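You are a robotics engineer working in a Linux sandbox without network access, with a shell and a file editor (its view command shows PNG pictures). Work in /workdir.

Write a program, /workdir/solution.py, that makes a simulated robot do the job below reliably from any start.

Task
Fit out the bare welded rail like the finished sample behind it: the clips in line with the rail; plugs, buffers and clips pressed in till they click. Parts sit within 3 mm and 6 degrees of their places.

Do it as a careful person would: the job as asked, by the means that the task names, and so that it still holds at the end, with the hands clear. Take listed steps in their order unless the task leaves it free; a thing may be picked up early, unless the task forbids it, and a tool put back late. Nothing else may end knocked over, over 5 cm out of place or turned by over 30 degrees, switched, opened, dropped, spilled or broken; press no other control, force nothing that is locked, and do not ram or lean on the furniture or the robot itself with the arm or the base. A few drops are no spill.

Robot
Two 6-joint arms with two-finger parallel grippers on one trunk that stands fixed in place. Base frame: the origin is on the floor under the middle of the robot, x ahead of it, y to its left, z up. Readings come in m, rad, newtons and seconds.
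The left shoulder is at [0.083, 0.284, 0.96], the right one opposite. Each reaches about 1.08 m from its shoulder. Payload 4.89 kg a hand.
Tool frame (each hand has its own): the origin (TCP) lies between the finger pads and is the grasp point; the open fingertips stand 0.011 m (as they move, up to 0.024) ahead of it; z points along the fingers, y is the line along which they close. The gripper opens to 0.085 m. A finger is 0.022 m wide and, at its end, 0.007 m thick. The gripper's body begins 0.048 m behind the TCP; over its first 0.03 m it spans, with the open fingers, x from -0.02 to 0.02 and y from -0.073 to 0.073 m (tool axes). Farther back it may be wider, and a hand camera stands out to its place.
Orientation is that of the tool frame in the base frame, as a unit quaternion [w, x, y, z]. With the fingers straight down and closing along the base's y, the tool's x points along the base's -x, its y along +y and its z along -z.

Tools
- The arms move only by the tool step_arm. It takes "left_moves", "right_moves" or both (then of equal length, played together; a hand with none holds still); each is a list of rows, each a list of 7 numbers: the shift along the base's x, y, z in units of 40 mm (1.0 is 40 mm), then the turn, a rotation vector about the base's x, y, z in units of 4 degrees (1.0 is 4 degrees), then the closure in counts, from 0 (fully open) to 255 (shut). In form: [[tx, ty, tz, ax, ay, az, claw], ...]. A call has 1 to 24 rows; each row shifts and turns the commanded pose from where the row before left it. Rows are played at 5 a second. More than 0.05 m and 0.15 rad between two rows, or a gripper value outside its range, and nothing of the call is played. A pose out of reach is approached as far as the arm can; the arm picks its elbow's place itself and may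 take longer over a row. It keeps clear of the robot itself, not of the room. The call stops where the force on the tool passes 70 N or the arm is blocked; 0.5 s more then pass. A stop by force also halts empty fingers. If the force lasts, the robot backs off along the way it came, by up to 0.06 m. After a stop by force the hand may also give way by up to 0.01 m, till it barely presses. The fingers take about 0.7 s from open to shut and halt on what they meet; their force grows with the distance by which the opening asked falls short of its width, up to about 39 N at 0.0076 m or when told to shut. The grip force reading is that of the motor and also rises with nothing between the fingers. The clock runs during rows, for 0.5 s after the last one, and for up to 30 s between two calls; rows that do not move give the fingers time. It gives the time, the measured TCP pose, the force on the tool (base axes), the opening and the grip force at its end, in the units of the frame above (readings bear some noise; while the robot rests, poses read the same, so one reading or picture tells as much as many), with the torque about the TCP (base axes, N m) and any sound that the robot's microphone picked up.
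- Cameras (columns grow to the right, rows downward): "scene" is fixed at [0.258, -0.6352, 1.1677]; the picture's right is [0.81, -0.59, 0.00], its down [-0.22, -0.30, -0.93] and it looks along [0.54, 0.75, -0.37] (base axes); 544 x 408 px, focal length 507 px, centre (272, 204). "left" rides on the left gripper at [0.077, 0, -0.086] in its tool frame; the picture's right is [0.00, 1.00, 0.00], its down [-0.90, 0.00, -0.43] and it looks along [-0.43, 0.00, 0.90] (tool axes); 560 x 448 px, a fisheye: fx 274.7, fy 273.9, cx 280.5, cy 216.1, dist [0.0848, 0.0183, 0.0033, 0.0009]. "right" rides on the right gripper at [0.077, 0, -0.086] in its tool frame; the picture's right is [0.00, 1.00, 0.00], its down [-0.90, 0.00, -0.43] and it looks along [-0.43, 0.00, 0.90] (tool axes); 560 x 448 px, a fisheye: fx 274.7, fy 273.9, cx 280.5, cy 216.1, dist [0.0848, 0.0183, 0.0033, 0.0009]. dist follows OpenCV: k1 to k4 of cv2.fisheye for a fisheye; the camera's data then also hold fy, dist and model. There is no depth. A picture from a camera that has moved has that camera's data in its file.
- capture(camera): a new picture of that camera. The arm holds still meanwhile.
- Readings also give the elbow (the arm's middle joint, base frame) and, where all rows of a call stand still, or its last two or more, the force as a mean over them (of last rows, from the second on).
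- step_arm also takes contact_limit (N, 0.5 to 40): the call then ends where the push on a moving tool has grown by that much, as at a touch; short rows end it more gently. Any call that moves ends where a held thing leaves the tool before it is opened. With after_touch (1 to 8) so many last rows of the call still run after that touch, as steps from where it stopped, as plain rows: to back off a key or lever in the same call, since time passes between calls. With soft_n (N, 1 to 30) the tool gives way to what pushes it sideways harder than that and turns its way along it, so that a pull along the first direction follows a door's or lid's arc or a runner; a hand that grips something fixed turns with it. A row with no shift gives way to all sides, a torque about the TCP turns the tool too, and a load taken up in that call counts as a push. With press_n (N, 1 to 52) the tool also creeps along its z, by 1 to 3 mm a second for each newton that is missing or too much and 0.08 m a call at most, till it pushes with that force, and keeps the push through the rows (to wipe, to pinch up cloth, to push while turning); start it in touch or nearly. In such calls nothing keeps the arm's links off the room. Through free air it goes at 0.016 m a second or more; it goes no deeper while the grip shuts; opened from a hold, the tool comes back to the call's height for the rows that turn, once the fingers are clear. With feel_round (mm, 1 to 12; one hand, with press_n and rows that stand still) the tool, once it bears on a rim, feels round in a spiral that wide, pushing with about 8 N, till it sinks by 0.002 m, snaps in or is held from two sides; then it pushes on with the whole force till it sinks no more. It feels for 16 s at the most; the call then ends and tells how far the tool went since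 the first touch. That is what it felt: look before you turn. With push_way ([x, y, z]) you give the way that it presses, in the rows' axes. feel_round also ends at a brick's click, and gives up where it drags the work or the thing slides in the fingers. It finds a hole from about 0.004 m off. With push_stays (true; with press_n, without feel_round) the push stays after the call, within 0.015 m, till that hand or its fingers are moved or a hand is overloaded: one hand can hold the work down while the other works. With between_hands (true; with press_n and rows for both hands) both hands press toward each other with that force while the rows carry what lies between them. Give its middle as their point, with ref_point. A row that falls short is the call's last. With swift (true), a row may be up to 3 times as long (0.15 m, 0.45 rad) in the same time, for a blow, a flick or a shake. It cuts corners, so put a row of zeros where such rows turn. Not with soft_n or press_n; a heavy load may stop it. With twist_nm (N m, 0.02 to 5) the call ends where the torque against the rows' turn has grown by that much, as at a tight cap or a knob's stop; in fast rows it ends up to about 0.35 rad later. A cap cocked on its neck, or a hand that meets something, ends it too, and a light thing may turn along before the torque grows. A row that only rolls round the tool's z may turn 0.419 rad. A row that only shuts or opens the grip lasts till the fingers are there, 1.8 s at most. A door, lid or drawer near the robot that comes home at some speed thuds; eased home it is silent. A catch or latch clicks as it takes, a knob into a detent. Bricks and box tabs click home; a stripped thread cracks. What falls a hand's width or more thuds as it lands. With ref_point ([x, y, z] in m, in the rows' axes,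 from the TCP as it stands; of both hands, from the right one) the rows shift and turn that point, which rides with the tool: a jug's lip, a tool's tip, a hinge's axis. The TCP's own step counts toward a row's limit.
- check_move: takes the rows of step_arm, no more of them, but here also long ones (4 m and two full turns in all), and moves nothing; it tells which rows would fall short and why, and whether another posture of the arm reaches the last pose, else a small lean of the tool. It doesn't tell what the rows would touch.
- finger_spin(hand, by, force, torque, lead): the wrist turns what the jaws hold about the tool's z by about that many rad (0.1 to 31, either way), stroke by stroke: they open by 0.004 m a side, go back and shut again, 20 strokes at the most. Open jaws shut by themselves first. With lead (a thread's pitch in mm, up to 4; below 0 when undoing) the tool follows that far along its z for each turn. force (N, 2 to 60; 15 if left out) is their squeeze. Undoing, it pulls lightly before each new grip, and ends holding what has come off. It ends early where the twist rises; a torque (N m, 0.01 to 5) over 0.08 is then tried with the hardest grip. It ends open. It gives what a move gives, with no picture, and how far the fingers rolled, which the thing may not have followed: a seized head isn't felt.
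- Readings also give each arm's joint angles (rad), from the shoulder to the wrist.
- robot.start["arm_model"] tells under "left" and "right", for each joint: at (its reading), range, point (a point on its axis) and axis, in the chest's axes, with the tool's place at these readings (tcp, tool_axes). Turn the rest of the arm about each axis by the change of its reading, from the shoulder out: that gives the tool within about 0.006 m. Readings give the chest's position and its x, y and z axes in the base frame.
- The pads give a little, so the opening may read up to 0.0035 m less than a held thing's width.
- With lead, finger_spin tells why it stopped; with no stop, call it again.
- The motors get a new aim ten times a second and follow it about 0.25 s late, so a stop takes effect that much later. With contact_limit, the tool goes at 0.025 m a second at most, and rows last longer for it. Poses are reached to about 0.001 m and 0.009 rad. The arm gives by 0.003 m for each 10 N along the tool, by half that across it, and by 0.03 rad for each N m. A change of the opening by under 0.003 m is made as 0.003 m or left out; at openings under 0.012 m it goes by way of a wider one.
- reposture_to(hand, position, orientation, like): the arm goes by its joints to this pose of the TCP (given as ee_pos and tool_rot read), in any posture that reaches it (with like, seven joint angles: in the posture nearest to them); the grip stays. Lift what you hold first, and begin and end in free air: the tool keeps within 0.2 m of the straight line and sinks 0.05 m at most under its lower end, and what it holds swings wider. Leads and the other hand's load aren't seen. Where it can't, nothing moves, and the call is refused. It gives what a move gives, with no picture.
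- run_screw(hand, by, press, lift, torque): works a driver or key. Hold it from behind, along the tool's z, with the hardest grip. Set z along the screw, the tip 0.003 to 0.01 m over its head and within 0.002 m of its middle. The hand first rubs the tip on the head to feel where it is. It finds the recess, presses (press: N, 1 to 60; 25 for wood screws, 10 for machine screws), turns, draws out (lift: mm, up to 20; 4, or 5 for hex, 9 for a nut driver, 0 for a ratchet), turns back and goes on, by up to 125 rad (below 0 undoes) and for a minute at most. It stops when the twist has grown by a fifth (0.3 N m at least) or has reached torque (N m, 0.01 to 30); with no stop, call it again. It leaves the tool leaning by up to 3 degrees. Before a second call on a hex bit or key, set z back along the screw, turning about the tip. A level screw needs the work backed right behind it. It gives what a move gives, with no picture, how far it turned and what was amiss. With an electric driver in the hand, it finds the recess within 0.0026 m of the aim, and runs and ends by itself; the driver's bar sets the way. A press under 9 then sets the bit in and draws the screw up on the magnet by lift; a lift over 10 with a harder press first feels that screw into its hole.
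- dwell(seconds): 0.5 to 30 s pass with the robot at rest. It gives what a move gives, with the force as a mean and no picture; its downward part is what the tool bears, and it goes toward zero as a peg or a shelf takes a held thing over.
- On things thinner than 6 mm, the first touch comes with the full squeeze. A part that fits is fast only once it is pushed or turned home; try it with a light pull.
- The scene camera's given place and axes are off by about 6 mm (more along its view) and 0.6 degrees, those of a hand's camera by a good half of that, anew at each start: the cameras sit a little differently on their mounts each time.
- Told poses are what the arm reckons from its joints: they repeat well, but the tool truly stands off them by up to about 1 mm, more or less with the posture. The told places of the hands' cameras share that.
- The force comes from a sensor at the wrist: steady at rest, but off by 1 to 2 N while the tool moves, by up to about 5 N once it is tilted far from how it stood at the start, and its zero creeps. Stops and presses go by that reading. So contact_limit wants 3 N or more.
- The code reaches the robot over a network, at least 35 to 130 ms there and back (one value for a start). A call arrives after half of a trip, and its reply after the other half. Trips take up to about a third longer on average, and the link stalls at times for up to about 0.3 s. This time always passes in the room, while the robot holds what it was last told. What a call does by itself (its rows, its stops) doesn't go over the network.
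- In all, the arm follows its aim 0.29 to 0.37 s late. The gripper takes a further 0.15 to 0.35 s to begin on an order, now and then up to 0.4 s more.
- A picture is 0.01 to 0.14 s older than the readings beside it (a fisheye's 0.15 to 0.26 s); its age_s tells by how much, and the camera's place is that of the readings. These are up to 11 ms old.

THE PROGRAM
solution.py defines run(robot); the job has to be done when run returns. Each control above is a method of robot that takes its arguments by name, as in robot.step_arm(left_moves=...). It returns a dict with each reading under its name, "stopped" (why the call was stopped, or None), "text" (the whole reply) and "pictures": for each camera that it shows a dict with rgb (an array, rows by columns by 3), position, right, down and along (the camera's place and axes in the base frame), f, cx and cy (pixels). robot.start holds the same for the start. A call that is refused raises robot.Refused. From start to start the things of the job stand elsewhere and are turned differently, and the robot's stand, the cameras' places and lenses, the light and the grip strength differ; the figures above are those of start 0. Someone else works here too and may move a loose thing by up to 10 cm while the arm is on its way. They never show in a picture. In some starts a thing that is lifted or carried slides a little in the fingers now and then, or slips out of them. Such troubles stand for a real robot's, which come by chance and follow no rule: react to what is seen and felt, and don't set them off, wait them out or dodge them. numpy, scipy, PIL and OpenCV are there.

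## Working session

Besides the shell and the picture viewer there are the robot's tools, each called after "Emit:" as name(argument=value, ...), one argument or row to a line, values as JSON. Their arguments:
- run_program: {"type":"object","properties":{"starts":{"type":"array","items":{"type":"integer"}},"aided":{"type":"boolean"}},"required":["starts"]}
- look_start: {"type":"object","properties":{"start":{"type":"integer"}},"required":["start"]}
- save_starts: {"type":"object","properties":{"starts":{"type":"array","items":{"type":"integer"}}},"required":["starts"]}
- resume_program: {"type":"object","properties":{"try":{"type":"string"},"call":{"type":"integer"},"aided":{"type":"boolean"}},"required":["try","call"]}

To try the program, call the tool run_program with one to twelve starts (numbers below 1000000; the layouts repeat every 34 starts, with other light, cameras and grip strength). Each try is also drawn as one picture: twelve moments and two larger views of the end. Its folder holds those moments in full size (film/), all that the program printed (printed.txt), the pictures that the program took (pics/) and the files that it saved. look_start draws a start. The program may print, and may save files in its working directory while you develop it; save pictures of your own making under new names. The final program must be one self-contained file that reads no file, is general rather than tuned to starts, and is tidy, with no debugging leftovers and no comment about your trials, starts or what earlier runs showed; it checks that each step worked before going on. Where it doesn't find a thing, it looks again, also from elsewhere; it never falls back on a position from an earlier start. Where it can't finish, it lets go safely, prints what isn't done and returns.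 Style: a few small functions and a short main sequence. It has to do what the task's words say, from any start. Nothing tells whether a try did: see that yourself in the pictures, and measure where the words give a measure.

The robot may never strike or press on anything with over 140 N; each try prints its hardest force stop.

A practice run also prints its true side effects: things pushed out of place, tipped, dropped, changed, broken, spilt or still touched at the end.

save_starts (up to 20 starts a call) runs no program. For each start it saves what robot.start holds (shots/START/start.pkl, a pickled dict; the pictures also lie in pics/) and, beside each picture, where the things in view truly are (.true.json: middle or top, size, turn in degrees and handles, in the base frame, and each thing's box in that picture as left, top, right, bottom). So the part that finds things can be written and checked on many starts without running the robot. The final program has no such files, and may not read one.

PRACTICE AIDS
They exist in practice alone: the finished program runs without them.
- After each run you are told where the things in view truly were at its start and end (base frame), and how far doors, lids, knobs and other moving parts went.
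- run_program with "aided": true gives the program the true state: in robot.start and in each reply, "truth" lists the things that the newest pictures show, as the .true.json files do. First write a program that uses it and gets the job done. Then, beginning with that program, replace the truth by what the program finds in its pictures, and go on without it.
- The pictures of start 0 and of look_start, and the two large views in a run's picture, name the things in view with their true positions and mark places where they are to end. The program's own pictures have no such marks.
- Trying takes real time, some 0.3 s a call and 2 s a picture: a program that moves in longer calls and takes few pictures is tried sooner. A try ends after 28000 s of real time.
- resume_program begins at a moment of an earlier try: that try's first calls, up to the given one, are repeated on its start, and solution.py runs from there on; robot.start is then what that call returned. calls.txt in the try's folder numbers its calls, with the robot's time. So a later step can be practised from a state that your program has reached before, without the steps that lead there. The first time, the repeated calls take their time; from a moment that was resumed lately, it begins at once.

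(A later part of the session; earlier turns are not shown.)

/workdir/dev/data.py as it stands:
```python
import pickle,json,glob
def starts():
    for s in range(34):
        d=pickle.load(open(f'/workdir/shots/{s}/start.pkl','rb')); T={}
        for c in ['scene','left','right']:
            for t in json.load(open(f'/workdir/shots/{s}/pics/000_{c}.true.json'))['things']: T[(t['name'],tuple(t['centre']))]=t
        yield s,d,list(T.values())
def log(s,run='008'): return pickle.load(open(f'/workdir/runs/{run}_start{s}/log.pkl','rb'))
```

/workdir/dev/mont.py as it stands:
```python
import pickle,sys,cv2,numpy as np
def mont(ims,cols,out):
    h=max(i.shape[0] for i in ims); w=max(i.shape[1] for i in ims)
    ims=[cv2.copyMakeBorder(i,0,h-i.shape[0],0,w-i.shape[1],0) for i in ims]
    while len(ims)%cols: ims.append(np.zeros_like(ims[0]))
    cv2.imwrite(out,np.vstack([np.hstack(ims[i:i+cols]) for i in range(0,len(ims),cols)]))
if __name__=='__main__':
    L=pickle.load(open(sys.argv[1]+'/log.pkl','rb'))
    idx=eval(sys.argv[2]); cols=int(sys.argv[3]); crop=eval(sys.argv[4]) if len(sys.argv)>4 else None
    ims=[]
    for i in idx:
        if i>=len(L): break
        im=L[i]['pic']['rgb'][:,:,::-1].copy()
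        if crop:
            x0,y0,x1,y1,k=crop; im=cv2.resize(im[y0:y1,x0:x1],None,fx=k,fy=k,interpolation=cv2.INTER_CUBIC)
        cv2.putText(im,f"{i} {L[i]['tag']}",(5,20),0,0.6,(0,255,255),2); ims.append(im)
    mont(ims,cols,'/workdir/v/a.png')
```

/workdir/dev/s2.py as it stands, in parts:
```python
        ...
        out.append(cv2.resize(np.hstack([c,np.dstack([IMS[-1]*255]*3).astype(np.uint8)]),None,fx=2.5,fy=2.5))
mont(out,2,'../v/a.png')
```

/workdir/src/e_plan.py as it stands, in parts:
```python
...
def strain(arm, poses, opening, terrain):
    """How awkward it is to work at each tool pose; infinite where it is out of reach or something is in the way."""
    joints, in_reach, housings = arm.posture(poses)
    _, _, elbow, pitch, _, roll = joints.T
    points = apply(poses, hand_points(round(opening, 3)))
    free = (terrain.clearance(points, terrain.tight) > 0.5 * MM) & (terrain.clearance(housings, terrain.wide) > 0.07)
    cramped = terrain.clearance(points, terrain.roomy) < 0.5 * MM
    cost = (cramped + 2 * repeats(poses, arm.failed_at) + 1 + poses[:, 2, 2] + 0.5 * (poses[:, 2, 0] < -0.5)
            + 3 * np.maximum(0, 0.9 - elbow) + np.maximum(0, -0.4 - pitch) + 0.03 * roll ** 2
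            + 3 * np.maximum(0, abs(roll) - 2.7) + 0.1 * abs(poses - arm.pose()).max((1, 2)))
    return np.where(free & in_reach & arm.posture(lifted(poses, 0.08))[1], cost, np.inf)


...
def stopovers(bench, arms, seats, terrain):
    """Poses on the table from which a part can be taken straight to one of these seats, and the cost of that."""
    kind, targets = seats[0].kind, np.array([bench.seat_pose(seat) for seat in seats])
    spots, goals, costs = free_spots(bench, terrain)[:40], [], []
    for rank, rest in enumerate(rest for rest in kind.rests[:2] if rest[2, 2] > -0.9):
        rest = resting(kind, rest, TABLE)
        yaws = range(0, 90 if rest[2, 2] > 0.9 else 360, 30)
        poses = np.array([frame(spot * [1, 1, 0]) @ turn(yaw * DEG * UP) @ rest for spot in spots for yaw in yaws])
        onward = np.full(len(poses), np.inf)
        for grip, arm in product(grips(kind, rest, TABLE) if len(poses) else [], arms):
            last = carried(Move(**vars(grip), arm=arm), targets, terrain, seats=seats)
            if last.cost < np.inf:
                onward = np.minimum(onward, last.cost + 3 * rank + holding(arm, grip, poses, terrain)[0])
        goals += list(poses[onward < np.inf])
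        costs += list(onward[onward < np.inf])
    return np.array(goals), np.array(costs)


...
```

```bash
        else: part.pose=move.goal
        out.append(f"{kind.name[:3]}{move.arm.name[0].upper()}{'' if move.seat else '*' if move.exact else '~'}{lean(move.pick):.0f}/{move.cost:.1f}"+(f"<{dev*1000:.0f}>" if dev>.02 else ''))
    return f"{s} {time.time()-t:.0f}s "+' '.join(out)+(' LEFT '+str([(s.kind.name,s.hole,len(b.all(s.kind))) for s in todo]) if todo else '')
if __name__=='__main__':
    cv2.setNumThreads(1); S=[int(x) for x in sys.argv[1:]] or range(34)
    with Pool(2) as p:
        for r in p.imap(one,S): print(r,flush=True)
EOF
cd dev; export OMP_NUM_THREADS=1 OPENBLAS_NUM_THREADS=1; time python3 t7.py
```

```text
0 28s pluL24/0.3 pluR24/0.8 cliL24/0.3 cliR45/2.9 bufL*-12/3.0 bufL-37/1.6 bufL*12/3.0 bufR-37/1.7 busL24/0.4 busL-45/1.6
1 24s pluR12/0.1 pluL12/0.1 cliL24/0.3 cliR24/0.3 bufL*12/2.8 bufR-37/1.6 bufR*24/4.0 bufR-37/2.6 busR24/0.3 busL24/0.6
2 25s pluR12/0.1 pluL12/0.1 cliL24/0.3 cliL12/1.1 bufL37/1.8 bufL*12/4.8 bufR-37/2.6 busR12/0.3 busR24/1.0
3 3s pluR24/0.4 pluL45/2.4 cliR45/2.2 cliL-45/2.7 bufL-37/2.2 bufL-37/3.9 busL-45/2.0 busR-45/2.3
4 27s pluL-0/0.1 pluR-0/0.1 cliL12/0.1 cliL*-0/2.7 cliR-45/1.5 bufL-37/1.8 bufR*-0/3.8 bufR-37/2.6 busL12/0.2 busR24/0.3
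5 40s pluR12/0.1 pluL24/0.3 cliL24/0.3 cliL-45/2.7 bufR*12/2.8 bufL-37/1.6 bufL*-0/3.9 bufR-37/2.6 busL12/0.2 busL24/0.6
6 25s pluR12/0.1 pluR-53/2.9 cliL24/0.4 cliR-37/3.5 bufL-37/1.7 bufL*12/2.8 bufR-37/1.6 busR24/0.3 busL24/0.8
7 7s pluL24/1.4 pluR24/1.4 cliR*0/3.0 cliR-45/1.5 cliR*24/3.7 cliR-45/1.5 bufL-37/2.4 bufL*-24/4.2 bufR37/2.7 busR-53/2.1 busR-37/2.1
8 2s pluL-0/0.1 pluR24/0.3 cliL24/0.3 cliL-37/1.8 bufL-37/1.7 bufL-37/2.9 busL12/0.2 busL24/0.5
9 35s pluR24/0.3 pluR*24/1.8 pluL24/0.5 cliR24/1.3 cliR-37/1.8 bufL*-0/2.8 bufR-37/1.6 bufR*-0/6.0 bufL37/3.7 busR-37/0.8 busR-45/2.1
10 26s pluR-0/0.1 pluL24/0.3 cliR*-12/2.7 cliL-45/1.5 cliL*-0/2.8 cliR-53/1.6 bufR*-0/2.7 bufL-37/1.6 bufL~0/7.7 bufR-37/1.6 busR-0/0.1 busR24/0.3
11 14s pluR-0/0.1 pluL24/0.8 cliR12/0.2 cliL*-0/2.6 cliR-37/1.6 bufL*-0/2.8 bufL-37/1.6 bufL37/2.9 busL12/0.2 busL24/0.4
12 22s pluR24/0.3 pluL24/0.3 cliR24/0.4 cliR*-0/3.7 cliL-53/1.6 bufL-37/1.6 bufL*0/5.2 bufL-37/2.6 busL12/0.2 busR24/0.9
13 3s pluR24/0.9 pluL24/1.3 cliR24/1.7 cliL45/3.1 bufL-37/2.4 bufL*24/5.9 bufR-37/2.7 busL-45/2.1 busR-37/2.4
14 13s pluR24/0.3 pluL24/1.3 cliR24/0.7 cliR*12/3.7 cliL-45/2.5 bufL-37/1.6 bufR*7/5.2 bufR-37/2.6 busL-45/1.1 busR24/1.1
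15 17s pluR12/0.1 pluL12/0.1 cliL12/0.1 cliL-53/3.6 bufR*-0/2.8 bufL-37/1.6 bufL*-0/3.9 bufL37/2.8 busL12/0.2 busL24/0.3
16 2s pluR12/0.1 pluL24/1.0 cliL12/0.2 cliR12/1.2 bufL-37/2.1 bufL-37/3.2 busR24/0.3 busL24/0.4
17 9s pluR-45/1.7 pluL53/3.6 cliL45/2.9 cliL45/4.4 bufL-37/2.7 bufL*24/4.9 bufL-37/3.3 busL-53/2.9 busR*-0/5.1 busL53/4.0
18 26s pluL12/0.2 pluR24/1.0 cliL12/0.1 cliL24/1.5 bufR-37/2.1 bufL*-0/3.8 bufL-37/2.6 busL-0/0.2 busR-45/1.7
19 40s pluR24/0.3 pluL45/3.4 cliL24/0.3 cliL24/1.3 bufL*-0/2.8 bufL-37/1.6 bufL*12/3.8 bufR-37/2.6 busL24/0.5 busL-37/0.9
20 3s pluR-0/0.1 pluL12/0.1 cliL24/0.3 cliR-45/2.5 bufR37/1.8 bufL-37/2.7 busR12/0.2 busR24/0.3
21 3s pluR12/0.1 pluR*24/1.4 pluL12/0.2 cliL12/0.1 cliL24/1.3 bufL-37/1.6 bufL37/2.8 busR24/0.3 busL-45/1.7
22 2s pluR12/0.1 pluL12/0.1 cliL-0/0.4 cliR24/1.3 bufL37/2.0 bufL-37/2.7 busL-0/0.2 busR-45/2.8
23 3s pluL-0/0.1 pluR24/0.3 cliL24/0.3 cliL-37/1.8 bufL-37/1.6 bufL-37/2.8 busL12/0.2 busR24/0.9
24 18s pluL-0/0.1 pluR12/0.1 cliR12/0.2 cliL-53/2.6 bufL-37/1.6 bufL*24/5.1 bufR-37/2.7 busL12/0.2 busR12/0.3
25 16s pluR-0/0.1 pluL-0/0.1 cliR-0/0.1 cliR-37/2.5 bufR-37/3.8 bufR*0/5.5 bufL37/2.9 busR-0/0.2 busR24/0.6
26 11s pluL24/0.3 pluR24/0.7 cliL24/0.3 cliL-53/2.7 bufL-37/1.9 bufL*-0/4.8 bufR-37/2.6 busL24/0.7 busL-45/1.6
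27 7s pluL12/0.2 pluR24/0.3 cliL12/0.1 cliL24/0.3 bufL*-0/3.9 bufL37/1.7 bufR*-52/7.5 bufR-37/2.6 busL24/0.3 busL24/0.6
28 10s pluL-0/0.1 pluR24/0.3 cliR24/0.3 cliL*12/3.7 cliR-45/2.5 bufR-37/1.6 bufL*12/3.9 bufR-37/2.7 busL12/0.2 busR24/0.3
29 7s pluR-0/0.1 pluR-45/1.7 cliR24/0.7 cliL*0/2.6 cliR-53/1.5 bufL37/1.8 bufL-37/3.0 busR-0/0.1 busR24/0.3
30 36s pluL24/0.3 pluL24/1.2 cliL24/0.3 cliL*-0/3.8 cliL-45/2.5 bufL*-0/2.8 bufL-37/1.6 bufR*-0/4.7 bufL-37/2.6 busL24/0.7 busL24/0.7
31 13s pluR-0/0.1 pluR-45/2.6 cliL-45/1.7 cliL*24/3.8 cliR-37/2.5 bufL-37/2.7 bufL*24/4.0 bufR-37/2.7 busR-0/0.1 busR24/0.3
32 2s pluL12/0.1 pluR24/0.3 cliL24/0.4 cliL-45/2.7 bufL-37/1.6 bufL37/3.0 busL24/0.3 busL-45/1.2
33 16s pluR12/0.1 pluR-45/2.4 cliR24/0.3 cliR*12/2.7 cliL-53/1.5 bufL-37/2.7 bufL*0/3.8 bufR-37/2.6 busR24/0.4 busR-45/1.1
real	4m40.453s
user	8m46.680s
sys	0m18.884s
```

```bash
cd /workdir; sed -i 's/ + 0.5 \* (poses\[:, 2, 0\] < -0.5)//' src/e_plan.py; python3 - <<'EOF'
p='/workdir/src/e_plan.py'; s=open(p).read()
s=s.replace('''        goals += list(poses[onward < np.inf])
        costs += list(onward[onward < np.inf])
''','''        best = [i for i in np.argsort(onward, kind='stable')[:100] if onward[i] < np.inf]
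        goals += list(poses[best])
        costs += list(onward[best])
''')
open(p,'w').write(s)
EOF
cd dev; cat > pv.py <<'EOF'
# pv.py RUNDIR calls... : pictures of a run by call number
from lib import *
L=pickle.load(open(f'/workdir/runs/{sys.argv[1]}/log.pkl','rb')); ims=[]
for c in sys.argv[2:]:
    l=[l for l in L if l['cam'] and l['tag']==c][0]; im=l['pic']['rgb'][...,::-1].copy(); cv2.putText(im,c+' '+l['cam'],(5,20),0,.6,(0,255,255),1); ims.append(im)
mont(ims,3,'../v/a.png')
EOF
python3 pv.py 012_start5 215 167 205 260 39 20
```

```text
Traceback (most recent call last):
  File "/workdir/dev/pv.py", line 5, in <module>
    l=[l for l in L if l['cam'] and l['tag']==c][0]; im=l['pic']['rgb'][...,::-1].copy(); cv2.putText(im,c+' '+l['cam'],(5,20),0,.6,(0,255,255),1); ims.append(im)
      ~~~~~~~~~~~~~~~~~~~~~~~~~~~~~~~~~~~~~~~~~~^^^
IndexError: list index out of range
```

View /workdir/v/a.png

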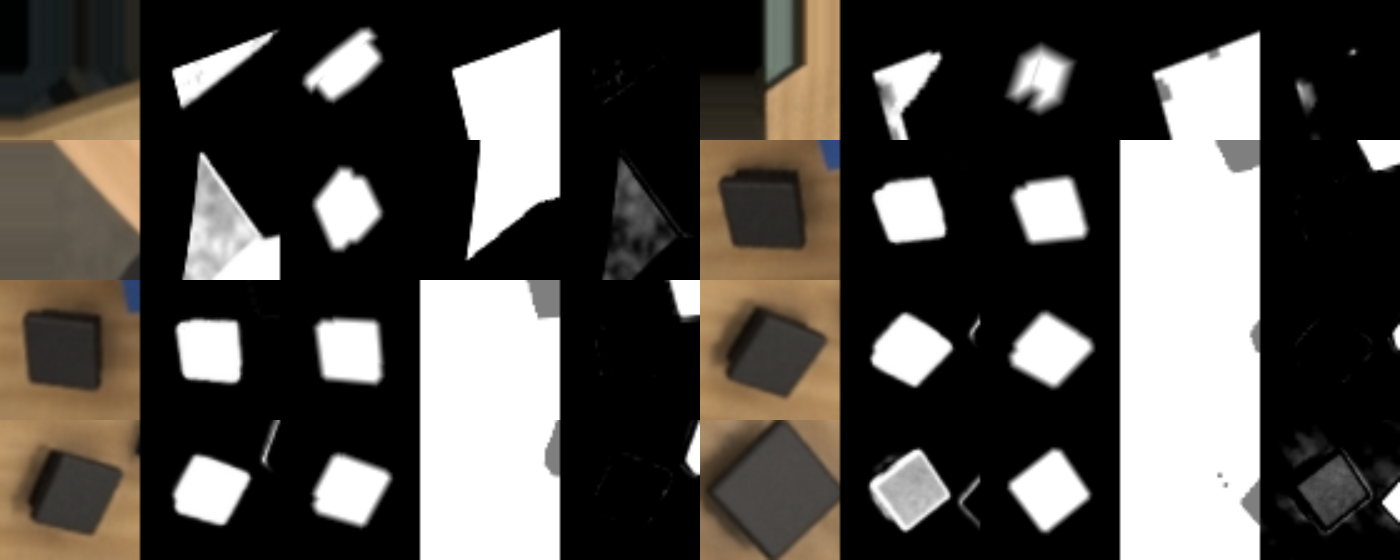

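```bash
cd /workdir; ls; ls src dev runs | head -120; wc -l src/*.py
```

```text
dev
pics
runs
shots
solution.py
src
src_v1
start0
tr.py
v
dev:
build.py
c2.py
cam.py
corr5L.npy
data.py
e1.py
e2.py
e3.py
e4.py
f1.py
f2.py
f3.py
f4.py
kin.py
lib.py
m1.py
mont.py
pv.py
s1.py
s2.py
s3.py
s4.py
s5.py
s6.py
s7.py
t1.py
t2.py
t3.py
t4.py
t5.py
t6.py
t7.py

runs:
002_start5
004_start5
005_start5
006_start5
007_start5
008_start11
008_start14
008_start17
008_start29
008_start30
008_start31
008_start5
008_start8
009_start0
009_start1
009_start10
009_start11
009_start2
009_start3
009_start4
009_start5
009_start6
009_start7
009_start8
009_start9
010_start12
010_start13
010_start14
010_start15
010_start16
010_start17
010_start18
010_start19
010_start20
010_start21
010_start22
011_start23
011_start24
011_start25
011_start26
011_start27
011_start28
011_start29
011_start30
011_start31
011_start32
011_start33
012_start0
012_start12
012_start19
012_start23
012_start5
012_start8

src:
a_geometry.py
b_vision.py
c_find.py
d_arm.py
e_plan.py
f_job.py
z_debug.py
  180 src/a_geometry.py
  161 src/b_vision.py
  224 src/c_find.py
  179 src/d_arm.py
  190 src/e_plan.py
  301 src/f_job.py
   80 src/z_debug.py
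 1315 total
```

```bash
cd /workdir; cat src/a_geometry.py src/b_vision.py
```

```text
"""Fit out the bare rail like the sample: plugs, clips, buffers and bushes.

The hand cameras find the things by fitting their shapes to colour masks. A planner chooses hand,
grip and lean from reach and clearance, and sets a part down in between where one grip won't do.
Each part is lowered into its hole by touch and pressed until its click is heard.
"""
from contextlib import suppress
from dataclasses import dataclass, replace
from functools import lru_cache
from itertools import product

import cv2
import numpy as np
from scipy.optimize import least_squares
from scipy.spatial.transform import Rotation

MM, DEG = 0.001, np.pi / 180
X, Y, UP = np.eye(3)
TABLE = 0.74
WORK_AREA = np.array([[0.50, -0.60], [1.40, 0.60]])


# ---------------------------------------------------------------- geometry

def unit(v):
    return v / np.linalg.norm(v, axis=-1, keepdims=True)


def ramp(value, low, high):
    return np.clip((value - low) / (high - low), 0, 1)


def heading(angle):
    return np.stack([np.cos(angle), np.sin(angle), np.zeros_like(angle, float)], -1)


def bearing(v):
    return np.arctan2(v[..., 1], v[..., 0])


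def dot(a, b):
    return (a * b).sum(-1)


def frame(place=(0, 0, 0), axes=np.eye(3)):
    pose = np.eye(4)
    pose[:3, :3], pose[:3, 3] = axes, place
    return pose


def turn(rotvec):
    return frame(axes=cv2.Rodrigues(np.array(rotvec, float))[0])


def apply(pose, points):
    """Points carried by a pose, or by each of a stack of poses."""
    place = pose[:3, 3] if pose.ndim == 2 else pose[:, None, :3, 3]
    return points @ pose[..., :3, :3].swapaxes(-1, -2) + place


def lifted(pose, rise):
    return pose + np.multiply.outer(rise, frame(UP) - frame())


def spun(pose, rotvec):
    """The pose turned where it stands, about the base's axes."""
    return frame(pose[:3, 3], (turn(rotvec) @ pose)[:3, :3])


def gap(a, b):
    """Shift and turn from one pose to another."""
    return b[:3, 3] - a[:3, 3], Rotation.from_matrix(b[:3, :3] @ a[:3, :3].T).as_rotvec()


def apart(a, b):
    return np.linalg.norm(a[:2, 3] - b[:2, 3])


def box(xs, ys, zs):
    return np.array(list(product(xs, ys, zs)), float) * MM


def lathe(*rings, sides=16):
    """Convex body of revolution through (radius, height) rings, in mm."""
    angles = np.arange(sides) * 2 * np.pi / sides
    return np.array([r * heading(a) + z * UP for r, z in rings for a in angles]) * MM


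def slab(*rings):
    """Convex body of square section with blunt corners through (half width, height) rings, in mm."""
    return np.vstack([box((-a, a), (-b, b), (z,)) for r, z in rings for a, b in ((r, r - 2.5), (r - 2.5, r))])


# ---------------------------------------------------------------- the things of the job

@dataclass(eq=False)
class Kind:
    """Shape as convex solids. A part's origin is where it meets the rail, its stem points down."""
    name: str
    colour: str
    solids: list
    rests: tuple = ((0, 0),)      # stable poses, likeliest first, as turns about x and y in degrees
    symmetry: int = 2             # equal poses in a turn about its z; 0 if round
    grip: float = 0.0             # height at which the pads take it

    def __post_init__(self):
        self.points = np.vstack(self.solids)
        self.low, self.high = self.points.min(0), self.points.max(0)
        self.middle = (self.low + self.high) / 2
        self.radius = np.linalg.norm(self.points - self.middle, axis=1).max()
        self.spins = np.array([turn(angle * DEG * UP) for angle in range(0, 360, 360 // (self.symmetry or 24))])
        self.rests = [turn(np.array([*angles, 0]) * DEG) for angles in self.rests]


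STEM = lathe((2.6, -10.5), (4.1, -6.5), (4.1, 3))
PLUG = Kind('plug', 'dark', [slab((20, 0), (20, 6), (17.4, 8.5)), slab((15.2, -14), (16.6, -11), (16.6, 3))],
            ((0, 0), (102, 0), (180, 0)), 4, 6 * MM)
BUSH = Kind('bush', 'gold', [lathe((12.3, 0), (12.3, 9.5)), lathe((7.3, -36.5), (7.3, 3))],
            ((0, 0), (82, 0), (180, 0)), 0, 6.5 * MM)
BUFFER = Kind('buffer', 'red', [lathe((11, 0), (10.9, 11), (8.4, 15.3), (5, 16)), STEM],
              ((90, 0), (180, 0)), 0, 11.5 * MM)
CLIP = Kind('clip', 'white', [box((-11, 11), (-9, 9), (0, 4)), box((-11, 11), (-9, -5), (0, 20)),
                              box((-11, 11), (5, 9), (0, 20)), STEM + 0.5 * MM * UP],
            ((90, 0), (0, 90), (180, 0)), 2, 13.5 * MM)
RAIL = Kind('rail', 'white', [box((-200, 200), (-30, 30), (-40, 0)), box((-190, -150), (-20, 20), (-9, 30)),
                              box((150, 190), (-20, 20), (-9, 60))], symmetry=1)
CLIP_BLOCK = Kind('clip block', 'blue', [box((-97, 97), (-22, 22), (-18, 0))])
BUSH_BLOCK = Kind('bush block', 'blue', [box((-47, 47), (-22, 22), (-42, 0))])
STAND = Kind('stand', 'green', [box((-220, 220), (-43, 43), (-48, 0))])
SAMPLE = box((-215, 215), (-35, 35), (0, 115))
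PARTS, BLOCKS = (PLUG, CLIP, BUFFER, BUSH), (CLIP_BLOCK, BUSH_BLOCK)
HOLES = np.array([-110, -66, -22, 22, 66, 110]) * MM
BORES = np.array([7.5, 15.2, 7.5, 7.5, 7.5, 15.2]) * MM
MOUTHS = (np.array([-170, 0, 30]) * MM, np.array([170, 0, 60]) * MM)


@dataclass(eq=False)
class Thing:
    kind: Kind
    pose: np.ndarray
    seen_from: float = np.inf

    def solids(self):
        extra = [SAMPLE] if self.kind is STAND else []
        return [apply(self.pose, solid) for solid in self.kind.solids + extra]

    def middle(self):
        return apply(self.pose, self.kind.middle)


@dataclass(eq=False)
class Seat:
    """A place on the rail, the kind of part it takes, and how far that part has got."""
    kind: Kind
    place: np.ndarray
    hole: int = None
    filled: bool = False
    done: bool = False
    tries: int = 0


def resting(kind, pose, ground):
    """The pose shifted up or down till the thing lies on the ground."""
    return lifted(pose, ground - apply(pose, kind.points)[:, 2].min())


def fingertip(opening):
    """How far the fingertips stand ahead of the TCP: they swing forward as they shut."""
    return np.sqrt(0.0575 ** 2 - (opening / 2 - 0.0057) ** 2) - 0.033


def fingers(opening):
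    """Pad and linkage of each finger in the tool frame, as convex clouds of points."""
    pad = [(11, 0, 0), (11, 8, 0), (11, 0, -9), (11, 9, -9), (11, 0, -18), (11, 14, -18),
           (11, 0, -28), (11, 15, -28), (11, 0, -38), (11, 16, -38)]
    link = [(20, 0, -39), (20, 16, -39), (15, 33, -45), (21, 5, -52)]
    root = np.array([0, opening / 2, fingertip(opening)])
    pad, link = (np.vstack([box((-x, 0, x), (y,), (z,)) for x, y, z in rows]) + root for rows in (pad, link))
    link = np.vstack([link, box((-17, 0, 17), (52,), (-46,)), box((-21, 0, 21), (10, 35, 68), (-62, -82))])
    return [solid * [1, side, 1] for solid in (pad, link) for side in (-1, 1)]


# ---------------------------------------------------------------- pictures

CAMERA_PLACE = np.array([0.077, 0, -0.086])


def colour_masks(rgb, table):
    """Soft masks of the colours, taken relative to the wood in the pixels that show the table."""
    red, green, blue = cv2.split(np.log(cv2.GaussianBlur(rgb, (0, 0), 0.7) + 8))
    tones = np.dstack([red - green, blue - green, green])
    wood = (abs(tones[..., 0] - 0.22) < 0.17) & (abs(tones[..., 1] + 0.38) < 0.22) & (green > 4)
    wood = next((w for w in (wood & table, wood) if w.mean() > 0.01), green > 0)
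    a, b, light = cv2.split(tones - np.median(tones[wood], 0))
    masks = dict(red=ramp(a, 0.25, 0.55), blue=ramp(b, 0.42, 0.62) * ramp(-a, 0.1, 0.25))
    masks['green'] = ramp(-a, 0.35, 0.6) * (1 - masks['blue'])
    masks['gold'] = ramp(-b, 0.12, 0.36) * (1 - masks['red']) * (1 - masks['green'])
    plain = np.clip(1 - sum(masks.values()), 0, 1)
    grey = cv2.morphologyEx(plain * ramp(b - a, 0.1, 0.3), cv2.MORPH_OPEN, np.ones((3, 3)))
    masks['dark'] = np.maximum(plain * ramp(-light, 0.95, 1.35), grey * ramp(-light, 0.2, 0.45))
    masks['white'] = grey
    masks['wood'] = np.clip(plain - np.maximum(grey, masks['dark']), 0, 1)
    return masks


def matte(rgb, mask):
    """The mask with its edge put halfway between the colours on either side of it."""
    inner, outer = (cv2.erode(side.astype(np.float32), np.ones((3, 3))) for side in (mask > 0.5, mask < 0.3))
    near = [cv2.GaussianBlur(side, (0, 0), 1.5) for side in (inner, outer)]
    front, back = (cv2.GaussianBlur(rgb * side[..., None], (0, 0), 1.5) / (share[..., None] + 1e-6)
                   for side, share in zip((inner, outer), near))
    contrast = ((front - back) ** 2).sum(2)
    edge = (np.minimum(*near) > 0.02) & (contrast > 400)
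    return np.where(edge, np.clip(((rgb - back) * (front - back)).sum(2) / (contrast + 1), 0, 1), mask)


class View:
    """A hand camera's picture, placed by the tool's pose and the camera's correction on its mount."""

    def __init__(self, picture, tool, opening, mount):
        self.rgb = picture['rgb'].astype(np.float32)
        axes = Rotation.from_matrix(np.column_stack([picture[k] for k in ('right', 'down', 'along')]))
        self.tool, self.told = tool, frame(apply(tool, CAMERA_PLACE), axes.as_matrix())
        self.pose = self.told @ mount
        self.place = self.pose[:3, 3]
        self.focal = np.array([picture['f'], picture['fy']])
        self.centre = np.array([picture['cx'], picture['cy']]) - 0.5
        self.angles = np.linspace(0, np.pi, 2000)
        self.radii = self.angles * np.polyval([*picture['dist'][::-1], 1], self.angles ** 2)
        self.clear = 1 - self.outline([apply(tool, solid) for solid in fingers(opening)], 2)
        self.clear[int(0.8 * len(self.clear)):] = 0
        floor = self.on_level(np.dstack(np.indices(self.clear.shape)[::-1]), TABLE)
        table = (abs(floor[..., 0] - 0.95) < 0.25) & (abs(floor[..., 1]) < 0.55) & (self.clear > 0)
        self.masks, self.mattes = colour_masks(self.rgb, table), {}

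    def project(self, points):
        x, y, z = np.moveaxis((points - self.place) @ self.pose[:3, :3], -1, 0)
        side = np.hypot(x, y) + 1e-12
        scale = np.interp(np.arctan2(side, z), self.angles, self.radii) / side
        return np.stack([x * scale, y * scale], -1) * self.focal + self.centre

    def ray(self, pixels):
        flat = (pixels - self.centre) / self.focal
        radius = np.linalg.norm(flat, axis=-1, keepdims=True) + 1e-12
        angle = np.interp(radius, self.radii, self.angles)
        return np.concatenate([flat * np.sin(angle) / radius, np.cos(angle)], -1) @ self.pose[:3, :3].T

    def on_level(self, pixels, height):
        ray = self.ray(pixels)
        return self.place + ray * (height - self.place[2]) / np.minimum(ray[..., 2:], -1e-3)

    def sample(self, image, points):
        """The image's values where a grid of points shows; zero outside the picture."""
        return cv2.remap(image, self.project(points).astype(np.float32), None, cv2.INTER_LINEAR)

    def mask(self, colour):
        if colour not in self.mattes:
            self.mattes[colour] = matte(self.rgb, self.masks[colour])
        return self.mattes[colour]

    def outline(self, solids, margin):
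        """Where convex solids show in the picture, widened by some pixels."""
        image = np.zeros(self.rgb.shape[:2], np.float32)
        for solid in solids:
            pieces = np.linspace(solid.mean(0), solid, 2)[1:]
            if np.ptp(solid, axis=0).max() > 0.15:
                cuts = np.linspace(solid[:4], solid[4:], 9)
                pieces = np.concatenate([cuts[:-1], cuts[1:]], 1)
            for piece in pieces:
                if (unit(piece - self.place) @ self.pose[:3, 2]).min() > -0.2:
                    cv2.fillConvexPoly(image, cv2.convexHull(self.project(piece).round().astype(np.int32)), 1)
        return cv2.dilate(image, np.ones((2 * margin + 1,) * 2))


class Patch:
    """A small undistorted cut-out of a view, in which outlines are compared with a mask."""

    def __init__(self, view, mask, weight, centre, radius, size=56):
        along = unit(centre - view.place)
        right = unit(np.cross(view.pose[:3, 1], along))
        self.axes, self.place = np.column_stack([right, np.cross(along, right), along]), view.place
        self.step = 2 * radius / np.linalg.norm(centre - view.place) / size
        self.cells = np.indices((size, size))[::-1].reshape(2, -1).T - (size - 1) / 2
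        self.points = (self.place + self.ray(self.cells)).reshape(size, size, 3)
        pixels = self.step * view.focal[0]
        self.mask = view.sample(cv2.GaussianBlur(mask, (0, 0), 0.3 * pixels + 0.1), self.points)
        self.weight = view.sample(weight, self.points)
        self.soft = 1.2 + 2 / pixels

    def ray(self, cells):
        return np.append(cells * self.step, np.ones_like(cells[..., :1]), -1) @ self.axes.T

    def project(self, points):
        seen = (points - self.place) @ self.axes
        return seen[..., :2] / np.maximum(seen[..., 2:], 0.01) / self.step

    def cover(self, solids):
        """Soft silhouette of convex solids."""
        outside = np.inf
        for solid in solids:
            flat = self.project(solid)
            corners = flat[cv2.convexHull(flat.astype(np.float32), returnPoints=False)[:, 0]]
            normals = unit((np.roll(corners, -1, 0) - corners)[:, ::-1] * [1, -1])
            reach = normals @ self.cells.T - (normals * corners).sum(1)[:, None]
            outside = np.minimum(outside, reach.max(0))
        return np.clip(0.5 - outside / self.soft, 0, 1).reshape(self.mask.shape)

    def misfit(self, solids):
        return ((self.cover(solids) - self.mask) * self.weight).ravel()


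def solve(residual, count):
    """Least squares from zero over unknowns that are scaled to their likely error."""
    return least_squares(lambda x: residual(x - 9), np.full(count, 9.0), method='lm', x_scale=1.0,
                         diff_step=1e-3, xtol=2e-4, ftol=1e-4, max_nfev=25 * count).x - 9


def calibrate(view, opening):
    """The camera's correction on its mount, from where the open pads show in its picture."""
    inner, tip = opening / 2 / MM + 0.7, fingertip(opening) / MM - 0.3
    pads = [box((-12.2, 9.8), (side * inner, side * (inner + 9)), (tip - 30, tip)) for side in (-1, 1)]
    rims = [box((-14, 14), (side * (inner - 3), side * (inner + 2)), (tip - 22, tip + 3)) for side in (-1, 1)]

    def mount(x):
        return frame(x[:3] * 3.5 * MM) @ turn(x[3:] * 0.35 * DEG)

    def seen(solids, x):
        pose = view.pose @ np.linalg.inv(view.told @ mount(x)) @ view.tool
        return [[apply(pose, solid)] for solid in solids]

    def residual(x):
        return np.concatenate([p.misfit(pad) for p, pad in zip(patches, seen(pads, found + x))] + [0.7 * (found + x)])

    found = np.zeros(6)
    for _ in range(3):
        patches = []
        for rim in seen(rims, found):
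            patches.append(Patch(view, view.mask('dark'), view.clear, rim[0].mean(0), 0.025, 72))
            patches[-1].weight = patches[-1].cover(rim)
        found = found + solve(residual, 6)
    return mount(found)
```

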